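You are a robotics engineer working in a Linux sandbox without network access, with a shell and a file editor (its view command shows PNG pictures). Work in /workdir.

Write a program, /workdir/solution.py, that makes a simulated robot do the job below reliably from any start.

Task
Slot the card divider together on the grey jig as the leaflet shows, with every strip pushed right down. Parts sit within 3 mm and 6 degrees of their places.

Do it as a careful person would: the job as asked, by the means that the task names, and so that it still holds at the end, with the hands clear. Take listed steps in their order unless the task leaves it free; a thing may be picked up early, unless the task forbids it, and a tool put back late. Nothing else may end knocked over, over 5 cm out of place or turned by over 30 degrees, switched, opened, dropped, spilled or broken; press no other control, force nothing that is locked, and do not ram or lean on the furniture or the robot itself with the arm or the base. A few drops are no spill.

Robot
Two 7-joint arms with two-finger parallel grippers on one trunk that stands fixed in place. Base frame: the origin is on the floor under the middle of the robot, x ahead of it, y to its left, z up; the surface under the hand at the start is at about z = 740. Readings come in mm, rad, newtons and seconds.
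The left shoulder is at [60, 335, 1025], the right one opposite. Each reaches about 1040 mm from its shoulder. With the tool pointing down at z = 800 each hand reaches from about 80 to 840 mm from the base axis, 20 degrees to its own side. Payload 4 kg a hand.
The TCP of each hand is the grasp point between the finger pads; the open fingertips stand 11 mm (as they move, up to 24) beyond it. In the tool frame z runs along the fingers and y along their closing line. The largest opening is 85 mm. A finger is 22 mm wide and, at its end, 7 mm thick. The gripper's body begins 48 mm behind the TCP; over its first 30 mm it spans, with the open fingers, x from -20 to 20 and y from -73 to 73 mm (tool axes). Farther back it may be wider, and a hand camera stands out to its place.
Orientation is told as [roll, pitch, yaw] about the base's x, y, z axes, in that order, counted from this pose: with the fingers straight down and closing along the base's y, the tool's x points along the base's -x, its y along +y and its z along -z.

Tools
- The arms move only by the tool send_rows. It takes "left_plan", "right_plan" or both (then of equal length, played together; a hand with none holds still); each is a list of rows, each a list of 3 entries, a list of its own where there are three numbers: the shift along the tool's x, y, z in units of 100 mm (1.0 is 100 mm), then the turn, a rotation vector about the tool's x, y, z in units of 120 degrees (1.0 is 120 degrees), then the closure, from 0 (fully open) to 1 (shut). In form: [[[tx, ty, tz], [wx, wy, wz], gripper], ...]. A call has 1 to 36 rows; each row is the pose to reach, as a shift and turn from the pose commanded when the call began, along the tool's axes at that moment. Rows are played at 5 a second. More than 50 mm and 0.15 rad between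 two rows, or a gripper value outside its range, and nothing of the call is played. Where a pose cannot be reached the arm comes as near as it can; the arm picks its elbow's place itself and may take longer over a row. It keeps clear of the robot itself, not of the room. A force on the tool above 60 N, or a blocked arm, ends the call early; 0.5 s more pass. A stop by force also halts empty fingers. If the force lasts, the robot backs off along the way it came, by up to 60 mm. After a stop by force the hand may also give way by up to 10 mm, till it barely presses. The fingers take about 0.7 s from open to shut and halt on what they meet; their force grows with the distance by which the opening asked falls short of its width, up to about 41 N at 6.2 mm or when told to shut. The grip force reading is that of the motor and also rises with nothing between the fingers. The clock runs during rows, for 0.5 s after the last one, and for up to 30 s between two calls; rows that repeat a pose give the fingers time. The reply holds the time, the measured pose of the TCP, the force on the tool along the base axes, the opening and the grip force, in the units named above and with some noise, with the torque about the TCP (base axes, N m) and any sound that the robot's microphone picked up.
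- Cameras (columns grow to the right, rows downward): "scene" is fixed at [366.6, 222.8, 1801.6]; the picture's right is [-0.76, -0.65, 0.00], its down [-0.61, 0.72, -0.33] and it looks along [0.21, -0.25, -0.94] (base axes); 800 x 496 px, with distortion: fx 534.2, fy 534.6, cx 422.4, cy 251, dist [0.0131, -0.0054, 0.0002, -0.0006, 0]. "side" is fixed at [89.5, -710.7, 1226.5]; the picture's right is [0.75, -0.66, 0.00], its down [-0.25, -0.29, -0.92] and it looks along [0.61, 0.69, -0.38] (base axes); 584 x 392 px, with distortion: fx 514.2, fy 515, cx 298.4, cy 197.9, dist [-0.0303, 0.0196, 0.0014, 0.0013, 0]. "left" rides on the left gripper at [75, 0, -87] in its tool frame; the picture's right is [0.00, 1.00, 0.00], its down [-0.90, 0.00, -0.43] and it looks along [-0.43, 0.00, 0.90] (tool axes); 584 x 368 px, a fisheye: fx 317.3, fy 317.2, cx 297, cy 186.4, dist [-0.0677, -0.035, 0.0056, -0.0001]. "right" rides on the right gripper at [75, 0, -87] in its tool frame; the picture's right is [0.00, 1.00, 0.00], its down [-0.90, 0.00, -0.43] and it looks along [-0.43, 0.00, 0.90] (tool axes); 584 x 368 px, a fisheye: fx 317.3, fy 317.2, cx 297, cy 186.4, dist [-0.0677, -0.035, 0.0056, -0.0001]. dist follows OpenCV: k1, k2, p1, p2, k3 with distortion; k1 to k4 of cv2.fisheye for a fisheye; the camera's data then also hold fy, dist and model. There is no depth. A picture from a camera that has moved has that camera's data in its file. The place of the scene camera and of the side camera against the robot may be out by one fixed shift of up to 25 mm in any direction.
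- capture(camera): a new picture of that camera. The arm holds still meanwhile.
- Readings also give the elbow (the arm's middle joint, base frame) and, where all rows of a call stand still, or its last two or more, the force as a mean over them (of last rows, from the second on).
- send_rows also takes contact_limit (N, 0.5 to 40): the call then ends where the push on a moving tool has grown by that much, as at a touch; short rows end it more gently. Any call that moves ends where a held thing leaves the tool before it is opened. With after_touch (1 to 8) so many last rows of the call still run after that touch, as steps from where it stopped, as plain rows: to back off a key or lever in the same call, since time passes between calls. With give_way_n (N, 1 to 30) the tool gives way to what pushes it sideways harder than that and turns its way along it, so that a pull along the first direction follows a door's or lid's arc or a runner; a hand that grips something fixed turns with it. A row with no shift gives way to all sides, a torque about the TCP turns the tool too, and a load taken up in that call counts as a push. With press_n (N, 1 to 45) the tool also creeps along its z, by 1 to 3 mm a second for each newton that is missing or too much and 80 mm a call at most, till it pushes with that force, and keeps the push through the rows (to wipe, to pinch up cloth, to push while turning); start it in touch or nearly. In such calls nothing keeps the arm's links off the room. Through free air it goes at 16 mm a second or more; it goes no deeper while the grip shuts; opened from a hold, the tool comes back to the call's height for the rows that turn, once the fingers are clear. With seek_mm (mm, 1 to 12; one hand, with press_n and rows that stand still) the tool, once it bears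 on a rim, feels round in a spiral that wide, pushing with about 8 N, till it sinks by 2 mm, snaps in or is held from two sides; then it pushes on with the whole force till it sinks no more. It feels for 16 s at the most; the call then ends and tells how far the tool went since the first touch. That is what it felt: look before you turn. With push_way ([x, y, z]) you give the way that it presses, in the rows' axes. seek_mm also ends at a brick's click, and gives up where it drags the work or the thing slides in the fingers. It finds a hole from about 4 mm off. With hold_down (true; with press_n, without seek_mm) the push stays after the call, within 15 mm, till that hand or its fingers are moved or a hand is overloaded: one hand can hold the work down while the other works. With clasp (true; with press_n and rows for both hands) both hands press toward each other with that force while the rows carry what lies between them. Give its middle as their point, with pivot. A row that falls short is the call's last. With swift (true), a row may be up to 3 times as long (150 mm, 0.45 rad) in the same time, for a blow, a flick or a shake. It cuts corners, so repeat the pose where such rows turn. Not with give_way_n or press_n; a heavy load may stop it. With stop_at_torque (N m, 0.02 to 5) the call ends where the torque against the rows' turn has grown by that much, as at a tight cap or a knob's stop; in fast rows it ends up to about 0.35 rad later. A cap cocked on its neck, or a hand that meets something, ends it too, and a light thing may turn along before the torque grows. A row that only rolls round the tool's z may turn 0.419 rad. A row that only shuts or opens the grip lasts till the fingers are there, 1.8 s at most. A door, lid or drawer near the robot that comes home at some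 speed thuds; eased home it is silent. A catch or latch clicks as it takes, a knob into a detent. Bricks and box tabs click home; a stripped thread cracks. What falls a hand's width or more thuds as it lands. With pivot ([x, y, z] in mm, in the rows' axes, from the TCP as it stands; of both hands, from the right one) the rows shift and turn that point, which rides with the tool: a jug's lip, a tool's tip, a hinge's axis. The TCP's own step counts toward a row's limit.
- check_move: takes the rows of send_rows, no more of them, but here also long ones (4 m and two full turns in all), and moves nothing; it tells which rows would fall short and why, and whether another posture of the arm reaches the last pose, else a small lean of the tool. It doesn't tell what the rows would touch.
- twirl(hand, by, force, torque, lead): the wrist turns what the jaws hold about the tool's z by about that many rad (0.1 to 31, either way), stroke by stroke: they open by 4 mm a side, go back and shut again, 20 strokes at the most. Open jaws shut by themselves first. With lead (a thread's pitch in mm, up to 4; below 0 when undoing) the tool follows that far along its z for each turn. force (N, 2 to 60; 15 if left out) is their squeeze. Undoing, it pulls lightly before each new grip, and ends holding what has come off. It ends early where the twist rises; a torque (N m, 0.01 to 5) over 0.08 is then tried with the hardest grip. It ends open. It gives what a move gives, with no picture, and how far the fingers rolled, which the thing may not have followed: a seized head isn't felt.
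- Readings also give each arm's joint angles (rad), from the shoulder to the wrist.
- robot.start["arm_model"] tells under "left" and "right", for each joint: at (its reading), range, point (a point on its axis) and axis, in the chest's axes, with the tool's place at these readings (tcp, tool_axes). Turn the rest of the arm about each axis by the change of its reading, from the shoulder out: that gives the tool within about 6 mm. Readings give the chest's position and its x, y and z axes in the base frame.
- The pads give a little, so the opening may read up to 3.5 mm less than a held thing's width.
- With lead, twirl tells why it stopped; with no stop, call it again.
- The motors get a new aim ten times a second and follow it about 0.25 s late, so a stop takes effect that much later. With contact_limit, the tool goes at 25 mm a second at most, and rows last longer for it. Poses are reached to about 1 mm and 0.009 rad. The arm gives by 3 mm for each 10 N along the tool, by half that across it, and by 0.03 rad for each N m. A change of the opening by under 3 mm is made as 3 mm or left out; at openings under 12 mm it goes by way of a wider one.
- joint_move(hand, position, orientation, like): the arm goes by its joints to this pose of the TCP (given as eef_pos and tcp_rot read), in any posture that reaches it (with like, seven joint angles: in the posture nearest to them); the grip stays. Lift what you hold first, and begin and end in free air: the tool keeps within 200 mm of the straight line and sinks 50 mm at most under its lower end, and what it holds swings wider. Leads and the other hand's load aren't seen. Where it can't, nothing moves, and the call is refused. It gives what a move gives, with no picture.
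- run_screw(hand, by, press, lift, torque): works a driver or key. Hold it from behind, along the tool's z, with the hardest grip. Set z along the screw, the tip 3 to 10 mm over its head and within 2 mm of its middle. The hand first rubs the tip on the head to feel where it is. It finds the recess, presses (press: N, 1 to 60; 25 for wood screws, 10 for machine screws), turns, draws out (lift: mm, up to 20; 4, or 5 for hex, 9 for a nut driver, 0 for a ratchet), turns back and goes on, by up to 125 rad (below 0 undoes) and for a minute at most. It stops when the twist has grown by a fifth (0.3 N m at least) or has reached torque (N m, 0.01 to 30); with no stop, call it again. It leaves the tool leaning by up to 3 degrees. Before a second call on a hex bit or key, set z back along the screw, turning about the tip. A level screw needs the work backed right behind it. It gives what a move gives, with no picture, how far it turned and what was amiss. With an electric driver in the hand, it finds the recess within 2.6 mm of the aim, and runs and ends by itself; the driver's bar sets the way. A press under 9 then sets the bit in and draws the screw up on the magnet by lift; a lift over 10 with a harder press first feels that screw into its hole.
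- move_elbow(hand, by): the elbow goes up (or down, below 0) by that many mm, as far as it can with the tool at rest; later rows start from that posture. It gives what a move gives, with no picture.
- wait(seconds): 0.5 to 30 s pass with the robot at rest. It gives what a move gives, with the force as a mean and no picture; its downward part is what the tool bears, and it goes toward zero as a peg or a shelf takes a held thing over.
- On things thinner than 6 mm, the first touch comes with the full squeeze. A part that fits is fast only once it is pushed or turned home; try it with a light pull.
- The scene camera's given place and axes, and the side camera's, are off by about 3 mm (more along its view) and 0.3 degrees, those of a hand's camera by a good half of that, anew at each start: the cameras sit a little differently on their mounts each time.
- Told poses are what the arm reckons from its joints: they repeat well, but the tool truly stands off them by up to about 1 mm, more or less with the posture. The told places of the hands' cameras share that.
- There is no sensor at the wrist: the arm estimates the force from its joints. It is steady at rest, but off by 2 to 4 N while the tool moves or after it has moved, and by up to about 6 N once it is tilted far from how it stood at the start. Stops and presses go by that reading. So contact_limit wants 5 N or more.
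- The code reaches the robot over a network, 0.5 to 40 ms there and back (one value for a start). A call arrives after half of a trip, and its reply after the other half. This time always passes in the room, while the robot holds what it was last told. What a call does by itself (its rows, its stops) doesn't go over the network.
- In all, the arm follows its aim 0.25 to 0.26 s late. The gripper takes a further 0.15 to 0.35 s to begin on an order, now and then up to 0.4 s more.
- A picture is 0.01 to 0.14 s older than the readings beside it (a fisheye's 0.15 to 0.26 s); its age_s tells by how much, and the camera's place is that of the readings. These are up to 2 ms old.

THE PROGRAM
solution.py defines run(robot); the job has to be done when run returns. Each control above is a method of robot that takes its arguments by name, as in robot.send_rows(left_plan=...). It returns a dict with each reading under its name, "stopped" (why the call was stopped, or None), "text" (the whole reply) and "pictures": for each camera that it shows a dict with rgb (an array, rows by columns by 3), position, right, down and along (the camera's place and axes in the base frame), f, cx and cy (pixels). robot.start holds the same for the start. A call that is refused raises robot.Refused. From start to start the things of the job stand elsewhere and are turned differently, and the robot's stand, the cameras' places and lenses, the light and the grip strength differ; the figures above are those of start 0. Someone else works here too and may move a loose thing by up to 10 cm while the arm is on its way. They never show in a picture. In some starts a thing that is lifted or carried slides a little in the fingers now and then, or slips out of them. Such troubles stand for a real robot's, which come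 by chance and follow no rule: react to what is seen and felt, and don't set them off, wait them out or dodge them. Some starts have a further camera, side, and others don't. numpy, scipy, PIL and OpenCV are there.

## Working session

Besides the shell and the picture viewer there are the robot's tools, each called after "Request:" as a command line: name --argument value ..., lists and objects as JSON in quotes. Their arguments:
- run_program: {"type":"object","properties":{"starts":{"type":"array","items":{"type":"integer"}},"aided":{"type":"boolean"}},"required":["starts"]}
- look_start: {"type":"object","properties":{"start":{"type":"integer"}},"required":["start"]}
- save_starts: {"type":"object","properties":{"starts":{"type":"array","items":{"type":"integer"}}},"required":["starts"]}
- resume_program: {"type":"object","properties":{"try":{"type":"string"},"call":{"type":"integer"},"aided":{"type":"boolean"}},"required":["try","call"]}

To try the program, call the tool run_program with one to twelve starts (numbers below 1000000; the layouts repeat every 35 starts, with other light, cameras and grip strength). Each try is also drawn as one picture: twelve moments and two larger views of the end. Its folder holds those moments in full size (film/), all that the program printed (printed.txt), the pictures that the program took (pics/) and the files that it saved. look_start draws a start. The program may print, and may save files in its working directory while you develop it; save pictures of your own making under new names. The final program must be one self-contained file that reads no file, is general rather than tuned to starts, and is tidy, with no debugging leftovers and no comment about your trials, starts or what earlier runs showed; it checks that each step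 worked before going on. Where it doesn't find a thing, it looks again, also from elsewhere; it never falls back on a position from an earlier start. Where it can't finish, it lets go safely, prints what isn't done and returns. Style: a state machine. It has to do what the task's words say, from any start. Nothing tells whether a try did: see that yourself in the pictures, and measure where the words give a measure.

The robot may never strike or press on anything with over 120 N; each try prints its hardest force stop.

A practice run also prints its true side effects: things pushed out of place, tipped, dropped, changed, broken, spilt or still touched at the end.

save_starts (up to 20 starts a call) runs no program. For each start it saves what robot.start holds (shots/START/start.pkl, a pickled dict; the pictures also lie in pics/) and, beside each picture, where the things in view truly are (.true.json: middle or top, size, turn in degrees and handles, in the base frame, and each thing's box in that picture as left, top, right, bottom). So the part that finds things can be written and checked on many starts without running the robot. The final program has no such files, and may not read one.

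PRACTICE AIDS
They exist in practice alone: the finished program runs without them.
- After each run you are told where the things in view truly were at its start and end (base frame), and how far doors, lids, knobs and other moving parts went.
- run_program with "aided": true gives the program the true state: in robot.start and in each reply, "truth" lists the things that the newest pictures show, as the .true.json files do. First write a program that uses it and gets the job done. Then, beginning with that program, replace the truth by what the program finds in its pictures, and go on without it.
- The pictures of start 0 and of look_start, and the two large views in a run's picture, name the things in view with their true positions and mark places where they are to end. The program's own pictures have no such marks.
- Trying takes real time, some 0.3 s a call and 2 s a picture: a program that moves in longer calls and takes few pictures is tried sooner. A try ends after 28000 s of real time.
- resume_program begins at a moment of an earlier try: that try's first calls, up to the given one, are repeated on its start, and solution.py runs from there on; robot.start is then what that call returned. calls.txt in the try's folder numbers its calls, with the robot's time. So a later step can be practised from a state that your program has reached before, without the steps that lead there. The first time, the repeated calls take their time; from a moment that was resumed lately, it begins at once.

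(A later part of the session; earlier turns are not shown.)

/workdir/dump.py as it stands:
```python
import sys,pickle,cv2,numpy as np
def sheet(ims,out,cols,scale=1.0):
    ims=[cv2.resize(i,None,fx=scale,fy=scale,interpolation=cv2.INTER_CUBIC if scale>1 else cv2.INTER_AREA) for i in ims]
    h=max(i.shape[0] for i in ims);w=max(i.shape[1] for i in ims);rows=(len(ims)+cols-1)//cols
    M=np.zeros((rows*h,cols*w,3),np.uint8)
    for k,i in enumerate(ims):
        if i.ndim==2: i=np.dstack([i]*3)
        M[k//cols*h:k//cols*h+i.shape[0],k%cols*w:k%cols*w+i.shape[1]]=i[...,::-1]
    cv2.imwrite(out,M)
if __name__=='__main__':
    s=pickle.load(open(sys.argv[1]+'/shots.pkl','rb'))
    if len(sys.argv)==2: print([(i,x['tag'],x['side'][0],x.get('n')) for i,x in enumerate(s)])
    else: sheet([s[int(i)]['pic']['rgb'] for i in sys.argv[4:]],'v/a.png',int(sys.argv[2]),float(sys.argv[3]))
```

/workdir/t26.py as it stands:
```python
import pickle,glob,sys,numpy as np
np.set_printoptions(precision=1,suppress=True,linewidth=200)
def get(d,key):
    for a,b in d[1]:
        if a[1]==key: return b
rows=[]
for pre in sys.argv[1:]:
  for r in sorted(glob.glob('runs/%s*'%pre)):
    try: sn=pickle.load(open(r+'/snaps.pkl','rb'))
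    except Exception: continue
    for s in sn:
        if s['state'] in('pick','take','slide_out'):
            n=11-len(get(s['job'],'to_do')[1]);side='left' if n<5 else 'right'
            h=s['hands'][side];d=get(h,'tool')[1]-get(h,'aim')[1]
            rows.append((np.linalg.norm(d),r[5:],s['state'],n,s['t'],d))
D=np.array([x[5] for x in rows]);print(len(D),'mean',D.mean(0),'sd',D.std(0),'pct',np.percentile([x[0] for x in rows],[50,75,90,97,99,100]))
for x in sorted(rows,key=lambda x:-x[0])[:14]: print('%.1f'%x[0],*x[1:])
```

Request:
run_program --starts '[443,444,445,446,447,448]' --aided true

```text
start 443: the program ran to its end; ended at 1801 s after 803 calls; force stops 0; side effects: none; picture: runs/051_start443/film.png
truly, at the start (base frame, mm): divider jig middle [628.0, -84.0, 763.0], turned -90.0 degrees; long divider strip middle [544.0, 259.0, 781.0], turned -93.0 degrees; long divider strip middle [582.0, 257.0, 781.0], turned -93.0 degrees; long divider strip middle [620.0, 255.0, 781.0], turned -93.0 degrees; long divider strip middle [658.0, 253.0, 781.0], turned -93.0 degrees; long divider strip middle [696.0, 251.0, 781.0], turned -93.0 degrees; short divider strip middle [533.0, -375.0, 781.0], turned -90.0 degrees; short divider strip middle [571.0, -375.0, 781.0], turned -90.0 degrees; short divider strip middle [609.0, -375.0, 781.0], turned -90.0 degrees; short divider strip middle [647.0, -375.0, 781.0], turned -90.0 degrees; short divider strip middle [685.0, -375.0, 781.0], turned -90.0 degrees; short divider strip middle [723.0, -375.0, 781.0], turned -90.0 degrees; long strip stand middle [620.0, 255.0, 755.0], turned -93.0 degrees; short strip stand middle [628.0, -375.0, 755.0], turned -90.0 degrees; divider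 leaflet middle [874.0, -82.0, 873.0], turned -93.0 degrees
truly, at the end (base frame, mm): divider jig middle [630.0, -85.0, 763.0], turned -90.0 degrees; long divider strip middle [706.0, -85.0, 795.0], turned -90.0 degrees; long divider strip middle [668.0, -85.0, 795.0], turned -90.0 degrees; long divider strip middle [630.0, -85.0, 795.0], turned -90.0 degrees; long divider strip middle [592.0, -85.0, 795.0], turned -90.0 degrees; long divider strip middle [554.0, -85.0, 795.0], turned -90.0 degrees; short divider strip middle [629.0, 10.0, 795.0], turned -180.0 degrees; short divider strip middle [630.0, -181.0, 795.0], turned 0.0 degrees; short divider strip middle [630.0, -28.0, 795.0], turned 0.0 degrees; short divider strip middle [630.0, -66.0, 795.0], turned -180.0 degrees; short divider strip middle [630.0, -105.0, 795.0], turned -180.0 degrees; short divider strip middle [630.0, -143.0, 795.0], turned -180.0 degrees; short strip stand middle [627.0, -375.0, 755.0], turned -90.0 degrees; long strip stand middle [613.0, 256.0, 755.0], turned -93.0 degrees
A long strip has slipped out of the fingers.
A long strip has slipped out of the fingers.
A long strip has slipped out of the fingers.
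A short strip has slipped out of the fingers.
A short strip has slipped out of the fingers.
A short strip has slipped out of the fingers.

start 444: the program ran to its end; ended at 1542 s after 693 calls; force stops 0; side effects: none; picture: runs/051_start444/film.png
truly, at the start (base frame, mm): divider jig middle [678.0, -134.0, 763.0], turned -90.0 degrees; long divider strip middle [608.0, 201.0, 781.0], turned -94.0 degrees; long divider strip middle [646.0, 199.0, 781.0], turned -94.0 degrees; long divider strip middle [684.0, 196.0, 781.0], turned -94.0 degrees; long divider strip middle [722.0, 193.0, 781.0], turned -94.0 degrees; long divider strip middle [760.0, 190.0, 781.0], turned -94.0 degrees; short divider strip middle [583.0, -425.0, 781.0], turned -90.0 degrees; short divider strip middle [621.0, -425.0, 781.0], turned -90.0 degrees; short divider strip middle [659.0, -425.0, 781.0], turned -90.0 degrees; short divider strip middle [697.0, -425.0, 781.0], turned -90.0 degrees; short divider strip middle [735.0, -425.0, 781.0], turned -90.0 degrees; short divider strip middle [773.0, -425.0, 781.0], turned -90.0 degrees; short strip stand middle [678.0, -425.0, 755.0], turned -90.0 degrees
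truly, at the end (base frame, mm): divider jig middle [680.0, -133.0, 763.0], turned -90.0 degrees; long divider strip middle [756.0, -133.0, 795.0], turned 90.0 degrees; long divider strip middle [718.0, -133.0, 795.0], turned -90.0 degrees; long divider strip middle [680.0, -133.0, 795.0], turned -90.0 degrees; long divider strip middle [642.0, -133.0, 795.0], turned -90.0 degrees; long divider strip middle [604.0, -133.0, 795.0], turned -90.0 degrees; short divider strip middle [680.0, -37.0, 795.0], turned 180.0 degrees; short divider strip middle [679.0, -228.0, 795.0], turned 180.0 degrees; short divider strip middle [680.0, -76.0, 795.0], turned 180.0 degrees; short divider strip middle [680.0, -114.0, 795.0], turned 180.0 degrees; short divider strip middle [679.0, -152.0, 795.0], turned 180.0 degrees; short divider strip middle [679.0, -190.0, 795.0], turned 180.0 degrees; short strip stand middle [678.0, -424.0, 755.0], turned -90.0 degrees
A long strip has slipped out of the fingers.
A long strip has slipped out of the fingers.
A long strip has slipped out of the fingers.
A short strip has slipped out of the fingers.
A short strip has slipped out of the fingers.
A short strip has slipped out of the fingers.

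start 445: the program ran to its end; ended at 716 s after 295 calls; force stops 0; side effects: dv long1 on the floor; picture: runs/051_start445/film.png
truly, at the start (base frame, mm): divider jig middle [728.0, -134.0, 763.0], turned -90.0 degrees; long divider strip middle [649.0, 217.0, 781.0], turned -98.0 degrees; long divider strip middle [687.0, 212.0, 781.0], turned -98.0 degrees; long divider strip middle [724.0, 207.0, 781.0], turned -98.0 degrees; long divider strip middle [762.0, 202.0, 781.0], turned -98.0 degrees; long divider strip middle [800.0, 197.0, 781.0], turned -98.0 degrees; short divider strip middle [633.0, -425.0, 781.0], turned -90.0 degrees; short divider strip middle [671.0, -425.0, 781.0], turned -90.0 degrees; short divider strip middle [709.0, -425.0, 781.0], turned -90.0 degrees; short divider strip middle [747.0, -425.0, 781.0], turned -90.0 degrees; short divider strip middle [785.0, -425.0, 781.0], turned -90.0 degrees; short divider strip middle [823.0, -425.0, 781.0], turned -90.0 degrees
truly, at the end (base frame, mm): divider jig middle [732.0, -131.0, 763.0], turned -90.0 degrees; long divider strip middle [54.0, 472.0, 1.0], turned -85.0 degrees; long divider strip middle [685.0, 200.0, 781.0], turned -98.0 degrees; long divider strip middle [722.0, 190.0, 781.0], turned -98.0 degrees; long divider strip middle [759.0, 184.0, 781.0], turned -98.0 degrees; long divider strip middle [797.0, 179.0, 781.0], turned -98.0 degrees; short divider strip middle [633.0, -425.0, 781.0], turned -90.0 degrees; short divider strip middle [671.0, -425.0, 781.0], turned -90.0 degrees; short divider strip middle [709.0, -425.0, 781.0], turned -90.0 degrees; short divider strip middle [747.0, -425.0, 781.0], turned -90.0 degrees; short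 divider strip middle [785.0, -425.0, 781.0], turned -90.0 degrees; short divider strip middle [823.0, -425.0, 781.0], turned -90.0 degrees; short strip stand middle [728.0, -425.0, 755.0], turned -90.0 degrees
A long strip has slipped out of the fingers.
The step SEARCH cannot be done: a long strip has fallen and is not to be seen.
Not done: 11 strips are not in their places.

start 446: the program ran to its end; ended at 1452 s after 679 calls; force stops 0; side effects: none; picture: runs/051_start446/film.png
truly, at the start (base frame, mm): divider jig middle [678.0, -84.0, 763.0], turned -90.0 degrees; long divider strip middle [611.0, 248.0, 781.0], turned -89.0 degrees; long divider strip middle [649.0, 248.0, 781.0], turned -89.0 degrees; long divider strip middle [687.0, 249.0, 781.0], turned -89.0 degrees; long divider strip middle [725.0, 250.0, 781.0], turned -89.0 degrees; long divider strip middle [763.0, 251.0, 781.0], turned -89.0 degrees; short divider strip middle [583.0, -375.0, 781.0], turned -90.0 degrees; short divider strip middle [621.0, -375.0, 781.0], turned -90.0 degrees; short divider strip middle [659.0, -375.0, 781.0], turned -90.0 degrees; short divider strip middle [697.0, -375.0, 781.0], turned -90.0 degrees; short divider strip middle [735.0, -375.0, 781.0], turned -90.0 degrees; short divider strip middle [773.0, -375.0, 781.0], turned -90.0 degrees; long strip stand middle [687.0, 249.0, 755.0], turned -89.0 degrees; short strip stand middle [678.0, -375.0, 755.0], turned -90.0 degrees
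truly, at the end (base frame, mm): divider jig middle [677.0, -85.0, 763.0], turned -90.0 degrees; long divider strip middle [753.0, -84.0, 795.0], turned -90.0 degrees; long divider strip middle [715.0, -84.0, 795.0], turned -90.0 degrees; long divider strip middle [677.0, -85.0, 795.0], turned -90.0 degrees; long divider strip middle [639.0, -85.0, 795.0], turned -90.0 degrees; long divider strip middle [601.0, -85.0, 795.0], turned -90.0 degrees; short divider strip middle [676.0, 11.0, 795.0], turned -180.0 degrees; short divider strip middle [677.0, -180.0, 795.0], turned -180.0 degrees; short divider strip middle [677.0, -28.0, 795.0], turned -180.0 degrees; short divider strip middle [677.0, -66.0, 795.0], turned -180.0 degrees; short divider strip middle [677.0, -104.0, 795.0], turned -180.0 degrees; short divider strip middle [677.0, -142.0, 795.0], turned -180.0 degrees; short strip stand middle [678.0, -374.0, 755.0], turned -90.0 degrees; long strip stand middle [686.0, 250.0, 755.0], turned -89.0 degrees
A long strip has slipped out of the fingers.
A long strip has slipped out of the fingers.
A long strip has slipped out of the fingers.
A short strip has slipped out of the fingers.
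A short strip has slipped out of the fingers.
A short strip has slipped out of the fingers.

start 447: the program ran to its end; ended at 1120 s after 534 calls; force stops 0; side effects: none; picture: runs/051_start447/film.png
truly, at the start (base frame, mm): divider jig middle [678.0, 16.0, 763.0], turned -90.0 degrees; long divider strip middle [614.0, 332.0, 781.0], turned -82.0 degrees; long divider strip middle [652.0, 338.0, 781.0], turned -82.0 degrees; long divider strip middle [689.0, 343.0, 781.0], turned -82.0 degrees; long divider strip middle [727.0, 348.0, 781.0], turned -82.0 degrees; long divider strip middle [765.0, 353.0, 781.0], turned -82.0 degrees; short divider strip middle [583.0, -275.0, 781.0], turned -90.0 degrees; short divider strip middle [621.0, -275.0, 781.0], turned -90.0 degrees; short divider strip middle [659.0, -275.0, 781.0], turned -90.0 degrees; short divider strip middle [697.0, -275.0, 781.0], turned -90.0 degrees; short divider strip middle [735.0, -275.0, 781.0], turned -90.0 degrees; short divider strip middle [773.0, -275.0, 781.0], turned -90.0 degrees; short strip stand middle [678.0, -275.0, 755.0], turned -90.0 degrees
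truly, at the end (base frame, mm): divider jig middle [679.0, 17.0, 763.0], turned -89.0 degrees; long divider strip middle [755.0, 18.0, 795.0], turned -89.0 degrees; long divider strip middle [717.0, 17.0, 795.0], turned -89.0 degrees; long divider strip middle [679.0, 17.0, 795.0], turned -89.0 degrees; long divider strip middle [641.0, 16.0, 795.0], turned -89.0 degrees; long divider strip middle [603.0, 16.0, 795.0], turned -89.0 degrees; short divider strip middle [678.0, 112.0, 795.0], turned -179.0 degrees; short divider strip middle [680.0, -79.0, 795.0], turned -179.0 degrees; short divider strip middle [678.0, 74.0, 795.0], turned -179.0 degrees; short divider strip middle [679.0, 36.0, 795.0], turned 1.0 degrees; short divider strip middle [679.0, -2.0, 795.0], turned -179.0 degrees; short divider strip middle [679.0, -40.0, 795.0], turned -180.0 degrees; long strip stand middle [689.0, 344.0, 755.0], turned -82.0 degrees; short strip stand middle [677.0, -274.0, 755.0], turned -90.0 degrees
A long strip has slipped out of the fingers.
A long strip has slipped out of the fingers.
A long strip has slipped out of the fingers.
A short strip has slipped out of the fingers.
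A short strip has slipped out of the fingers.
A short strip has slipped out of the fingers.

start 448: the program ran to its end; ended at 1030 s after 515 calls; force stops 0; side effects: none; picture: runs/051_start448/film.png
truly, at the start (base frame, mm): divider jig middle [628.0, 16.0, 763.0], turned -90.0 degrees; long divider strip middle [558.0, 364.0, 781.0], turned -92.0 degrees; long divider strip middle [596.0, 363.0, 781.0], turned -92.0 degrees; long divider strip middle [634.0, 362.0, 781.0], turned -92.0 degrees; long divider strip middle [672.0, 361.0, 781.0], turned -92.0 degrees; long divider strip middle [710.0, 360.0, 781.0], turned -92.0 degrees; short divider strip middle [533.0, -275.0, 781.0], turned -90.0 degrees; short divider strip middle [571.0, -275.0, 781.0], turned -90.0 degrees; short divider strip middle [609.0, -275.0, 781.0], turned -90.0 degrees; short divider strip middle [647.0, -275.0, 781.0], turned -90.0 degrees; short divider strip middle [685.0, -275.0, 781.0], turned -90.0 degrees; short divider strip middle [723.0, -275.0, 781.0], turned -90.0 degrees; long strip stand middle [634.0, 362.0, 755.0], turned -92.0 degrees; short strip stand middle [628.0, -275.0, 755.0], turned -90.0 degrees
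truly, at the end (base frame, mm): divider jig middle [628.0, 17.0, 763.0], turned -89.0 degrees; long divider strip middle [704.0, 18.0, 795.0], turned -89.0 degrees; long divider strip middle [666.0, 17.0, 795.0], turned -89.0 degrees; long divider strip middle [628.0, 17.0, 795.0], turned -89.0 degrees; long divider strip middle [590.0, 17.0, 795.0], turned -89.0 degrees; long divider strip middle [552.0, 17.0, 795.0], turned -89.0 degrees; short divider strip middle [626.0, 112.0, 795.0], turned -179.0 degrees; short divider strip middle [629.0, -78.0, 795.0], turned -179.0 degrees; short divider strip middle [627.0, 74.0, 795.0], turned -179.0 degrees; short divider strip middle [627.0, 36.0, 795.0], turned -179.0 degrees; short divider strip middle [628.0, -2.0, 795.0], turned -179.0 degrees; short divider strip middle [628.0, -40.0, 795.0], turned -180.0 degrees; long strip stand middle [633.0, 362.0, 755.0], turned -92.0 degrees; short strip stand middle [622.0, -275.0, 755.0], turned -90.0 degrees
A long strip has slipped out of the fingers.
A long strip has slipped out of the fingers.
A long strip has slipped out of the fingers.
A short strip has slipped out of the fingers.
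A short strip has slipped out of the fingers.
A short strip has slipped out of the fingers.
A short strip has slipped out of the fingers.
```

```bash
cd /workdir; cat runs/051_start445/log.txt | grep -v -E "vac " | sed -E 's/^( -?[0-9]\.[0-9]+)+//' | cut -c1-210 | sed -n 14,90p; python sq.py 051 | grep -v -E "^ +[0-9]+ (sCJ)?npc!?(\(drop [0-9.]+\))?S\[[^]E]*\](TDnpciPv|npciPv|Pv|(T>S\[[^]E]*\])?[o=]+TDnpciPv)$|nB+$" | cut -c1-400; python t26.py 051 | head -6
```

```text
NEXT_STRIP n=0 t=89 cpu=8
    locate #9 (463.8 -135.6 739.8 | -0.14) 0.64 true [464.0, -135.0, 763.0] yaw 0.0 tilt 0 z [740.0, 786.0]
    locate #10 (723.8 204.8 740.0 | -8.01) 0.69 true [724.0, 207.0, 755.0] yaw -8.0 tilt 0 z [740.0, 770.0]
    slide 0.0 0.70 (648.5 215.4 781.0 | -8.01) true [649.0, 217.0, 781.0] yaw -8.0 tilt 0 z [746.0, 816.0]
PICK n=0 t=104 cpu=9
CARRY n=0 t=113 cpu=9
  FORCED DROP 0 0.62 [540.4 -48.1 883.3]
SEARCH n=0 t=116 cpu=9
    locate #12 (663.5 206.1 740.0 | -8.22) 0.65 true [662.0, 207.0, 755.0] yaw -8.0 tilt 0 z [740.0, 770.0]
    locate #13 (464.4 -136.4 737.2 | -0.07) 0.42 true [464.0, -135.0, 763.0] yaw 0.0 tilt 0 z [740.0, 786.0]
    locate #13 (464.3 -136.2 737.2 | 0.01) 0.41 true [464.0, -135.0, 763.0] yaw 0.0 tilt 0 z [740.0, 786.0]
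    strip #14-18 1.10 [579.   42.2 771.9] yaw 1.1 pitch 4.8 up 126.9 | true [578.0, 44.0, 772.0] yaw 1 tilt 128 z [740.0, 805.0] mid [540. -48. 849.]
TAKE n=0 t=144 cpu=17
    pinch None
    drag [ -1. -83.  43.] [-39. 102.   0.] push
    stop l  the force on the tool changed by as much as  at [587.1  45.2 768.8] goal [576.26  64.35 764.54] F [ 0.6  1.2 -1.1] w 0.0
SEARCH n=0 t=168 cpu=21
    locate #19 (670.5 215.2 738.5 | -8.65) 0.00 true [632.0, 223.0, 755.0] yaw -8.0 tilt 0 z [740.0, 770.0]
    locate #19 (632.9 221.8 740.0 | -8.58) 0.67 true [632.0, 223.0, 755.0] yaw -8.0 tilt 0 z [740.0, 770.0]
    locate #20 (465.2 -135.7 737.8 | -0.54) 0.44 true [464.0, -134.0, 763.0] yaw 0.0 tilt 0 z [740.0, 786.0]
    locate #20 (463.6 -136.1 738.2 | 0.06) 0.43 true [464.0, -134.0, 763.0] yaw 0.0 tilt 0 z [740.0, 786.0]
    strip #21-25 0.85 [559.9  78.  775. ] yaw 4.4 pitch 2.3 up 148.9 | true [559.0, 79.0, 776.0] yaw 5 tilt 151 z [740.0, 813.0] mid [559. 100. 772.]
TAKE n=0 t=198 cpu=27
    pinch None
    drag [ -4. -57.  40.] [-21.  51.   0.] push
    stop l  the force on the tool changed by as much as  at [576.8  61.1 771.3] goal [567.59  74.93 765.6 ] F [ 0.9  1.8 -0.3] w 0.0
SEARCH n=0 t=218 cpu=30
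    locate #26 (632.4 228.3 744.8 | -5.51) 0.00 true [595.0, 248.0, 755.0] yaw -1.0 tilt 0 z [740.0, 770.0]
    locate #26 (596.3 247.9 740.0 | -1.70) 0.67 true [595.0, 248.0, 755.0] yaw -1.0 tilt 0 z [740.0, 770.0]
    locate #27 (463.0 -135.9 738.0 | 0.37) 0.43 true [463.0, -135.0, 763.0] yaw 0.0 tilt 0 z [740.0, 786.0]
    locate #27 (462.9 -136.1 738.0 | 0.32) 0.41 true [463.0, -135.0, 763.0] yaw 0.0 tilt 0 z [740.0, 786.0]
    strip #28-32 0.88 [541.8 105.7 776.1] yaw -166.8 pitch -2.5 up 147.9 | true [541.0, 107.0, 777.0] yaw 14 tilt 149 z [740.0, 814.0] mid [552. 104. 775.]
TAKE n=0 t=247 cpu=37
    pinch None
    drag [  5. 144. -24.] [-180.  185.    0.] push
SEARCH n=0 t=272 cpu=41
    locate #33 (603.5 265.1 739.0 | 0.14) 0.45 true [603.0, 272.0, 755.0] yaw 0.0 tilt 0 z [740.0, 770.0]
    locate #33 (602.7 270.6 740.0 | -0.19) 0.52 true [603.0, 272.0, 755.0] yaw 0.0 tilt 0 z [740.0, 770.0]
    locate #34 (463.7 -136.0 737.8 | 0.35) 0.44 true [463.0, -135.0, 763.0] yaw 0.0 tilt 0 z [740.0, 786.0]
    locate #34 (463.7 -136.0 737.8 | 0.35) 0.45 true [463.0, -135.0, 763.0] yaw 0.0 tilt 0 z [740.0, 786.0]
    strip #35-39 0.47 [544.1 134.8 776.3] yaw 9.1 pitch 1.7 up 144.1 | true [544.0, 135.0, 776.0] yaw 9 tilt 147 z [743.0, 810.0] mid [416. 235. 776.]
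    strip #40-44 0.86 [544.3 133.6 774.8] yaw -171.5 pitch -1.4 up 144.8 | true [544.0, 135.0, 776.0] yaw 9 tilt 147 z [743.0, 810.0] mid [544. 135. 776.]
TAKE n=0 t=323 cpu=53
    pinch None
    drag [  8. 105.  45.] [-192.  186.    0.] push
SEARCH n=0 t=350 cpu=56
    locate #45 (610.6 270.2 732.8 | -4.33) 0.00 true [524.0, 317.0, 755.0] yaw -32.0 tilt 0 z [740.0, 770.0]
    locate #45 (524.7 316.4 740.0 | -31.56) 0.51 true [524.0, 317.0, 755.0] yaw -32.0 tilt 0 z [740.0, 770.0]
    locate #46 (463.2 -136.2 738.2 | 0.42) 0.46 true [463.0, -135.0, 763.0] yaw 0.0 tilt 0 z [740.0, 786.0]
    locate #46 (463.5 -136.2 737.8 | 0.37) 0.46 true [463.0, -135.0, 763.0] yaw 0.0 tilt 0 z [740.0, 786.0]
    strip #47-51 0.93 [396.2 253.  775.6] yaw -37.1 pitch 4.1 up 136.6 | true [395.0, 253.0, 776.0] yaw -37 tilt 138 z [740.0, 812.0] mid [410. 264. 775.]
TAKE n=0 t=377 cpu=64
    pinch None
    drag [-10. -47.  53.] [-96.  92.   0.] push
SEARCH n=0 t=399 cpu=66
    locate #52 (531.2 325.3 738.0 | -30.09) 0.00 true [476.0, 343.0, 755.0] yaw -50.0 tilt 0 z [740.0, 770.0]
    locate #52 (476.8 341.6 740.0 | -50.11) 0.65 true [476.0, 343.0, 755.0] yaw -50.0 tilt 0 z [740.0, 770.0]
    locate #53 (463.4 -136.3 738.2 | 0.45) 0.45 true [463.0, -135.0, 763.0] yaw 0.0 tilt 0 z [740.0, 786.0]
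    locate #53 (463.2 -136.4 738.8 | 0.49) 0.47 true [463.0, -135.0, 763.0] yaw 0.0 tilt 0 z [740.0, 786.0]
    strip #54-58 0.13 [456.5 376.5 781.5] yaw 129.8 pitch 0.5 up 2.3 | true [456.0, 375.0, 781.0] yaw -50 tilt 0 z [746.0, 816.0] mid [329. 318. 776.]
    stop l left hand out of reach, approached as far as  at [190.2 323.3 976.8] goal [157.55 331.86 981.08] F [-1.4  1.1  0.8] w 85.2
    stop l left hand out of reach, approached as far as  at [161.9 412.  981.6] goal [157.55 411.39 981.08] F [0.7 0.7 0.4] w 85.2
    stop l left hand out of reach, approached as far as  at [165.2 407.8 980.1] goal [226.82 341.38 959.19] F [-0.3  1.8  0.1] w 85.2
    strip #59-63 0.23 [456.5 377.3 781.7] yaw -50.0 pitch 0.4 up 1.2 | true [456.0, 375.0, 781.0] yaw -50 tilt 0 z [746.0, 816.0] mid [227. 372. 740.]
    strip #64-68 0.15 [519.9 280.8 780.9] yaw -50.2 pitch 0.4 up 2.5 | true [522.0, 282.0, 781.0] yaw -50 tilt 0 z [746.0, 816.0] mid [477. 342. 740.]
    strip #69-73 0.09 [ 625.6 -322.2  870.5] yaw -174.9 pitch -4.3 up 54.9 | true [633.0, -425.0, 781.0] yaw 0 tilt 0 z [746.0, 816.0] mid [ 463. -136.  740.]
    strip #74-78 0.01 [ 411.4 -153.7  750.1] yaw 179.2 pitch 3.5 up 93.9 | true [633.0, -425.0, 781.0] yaw 0 tilt 0 z [746.0, 816.0] mid [ 293. -136.  740.]
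    strip #79-83 0.53 [ 701.9 -361.6  933.4] yaw -0.4 pitch -31.6 up 31.6 | true [709.0, -425.0, 781.0] yaw 0 tilt 0 z [746.0, 816.0] mid [ 731. -135.  740.]
    strip #84-88 0.16 [ 610.1 -442.1  775.2] yaw -0.4 pitch -0.1 up 0.1 | true [633.0, -425.0, 781.0] yaw 0 tilt 0 z [746.0, 816.0] mid [ 702. -362.  933.]
GIVE_UP n=0 t=574 cpu=106
PUT_BACK n=0 t=582 cpu=106
    locate #89 (476.9 342.7 740.0 | -50.53) 0.60 true [476.0, 343.0, 755.0] yaw -50.0 tilt 0 z [740.0, 770.0]
PUT_BACK n=0 t=600 cpu=107
    locate #90 (466.0 196.5 729.0 | -9.68) 0.00 true [444.0, 204.0, 755.0] yaw -20.0 tilt 0 z [740.0, 770.0]
    locate #90 (444.6 202.7 740.0 | -20.61) 0.64 true [444.0, 204.0, 755.0] yaw -20.0 tilt 0 z [740.0, 770.0]
PUT_BACK n=0 t=625 cpu=108
    locate #91 (723.8 199.6 739.5 | -8.55) 0.39 true [723.0, 194.0, 755.0] yaw -8.0 tilt 0 z [740.0, 770.0]
051_start443 END todo 0 t 1800.5
   6 npc(drop 0.59)S[.56 z13 u83]T>S[.71 z6 u91]T>S[.76 z1 u90]T>S[.79 z2 u91]oooo=o=oTDnpciPv
051_start444 END todo 0 t 1542.5
   0 sCJnpc(drop 0.23)S[.15 z17 u63]TDnS[.40 z22 u87]T>S[.40 z6 u87]T>S[.52 z6 u87]T>S[.54 z6 u87]T=S[.57 z3 u91]o=ooo=oTDnpciPv
   2 npc(drop 0.16)S[.77 z36 u37]T>S[.66 z35 u40]TDnpciPv
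   9 npc(drop 0.86)S[.90 z94 u90]T>S[.35 z32 u27]TDnpciPv
051_start445 END todo 11 t 716.1
   0 sCJnpc(drop 0.62)S[.10 z32 u127]T>S[.85 z35 u149]T>S[.88 z36 u148]T>S[.47 z36 u144][.86 z35 u145]T>S[.93 z36 u137]T>S[.13 z42 u2]~~~[.23 z42 u1][.15 z41 u2][.09 z130 u55 ERR137][.01 z10 u94 ERR352][.53 z193 u32 ERR165][.16 z35 u0 ERR29]GIVEUPBBBBB
051_start446 END todo 0 t 1452.5
   9 npc(drop 0.69)S[.26 z13 u82]T>S[.63 z5 u92]T>S[.68 z3 u90]o=oooo=o=oTDnpciPv
051_start447 END todo 0 t 1119.8
051_start448 END todo 0 t 1030.5
157 mean [-0.2 -0.1 -0.5] sd [0.7 0.5 1.5] pct [1.  1.6 3.4 4.5 5.5 6.7]
6.7 051_start444 slide_out 0 453.2 [-0.8  0.  -6.6]
5.7 051_start443 slide_out 9 1532.8 [ 0.2  0.2 -5.7]
5.4 051_start443 slide_out 9 1598.9 [-0.5 -0.3 -5.3]
4.7 051_start443 slide_out 7 1252.1 [-0.2  0.1 -4.7]
4.5 051_start444 slide_out 0 509.1 [-0.8 -1.1 -4.3]
```

```bash
cd /workdir; python dump.py runs/051_start445 3 0.9 14 15 17 21 28 40 47 49 54
```

```text
(no output)
```

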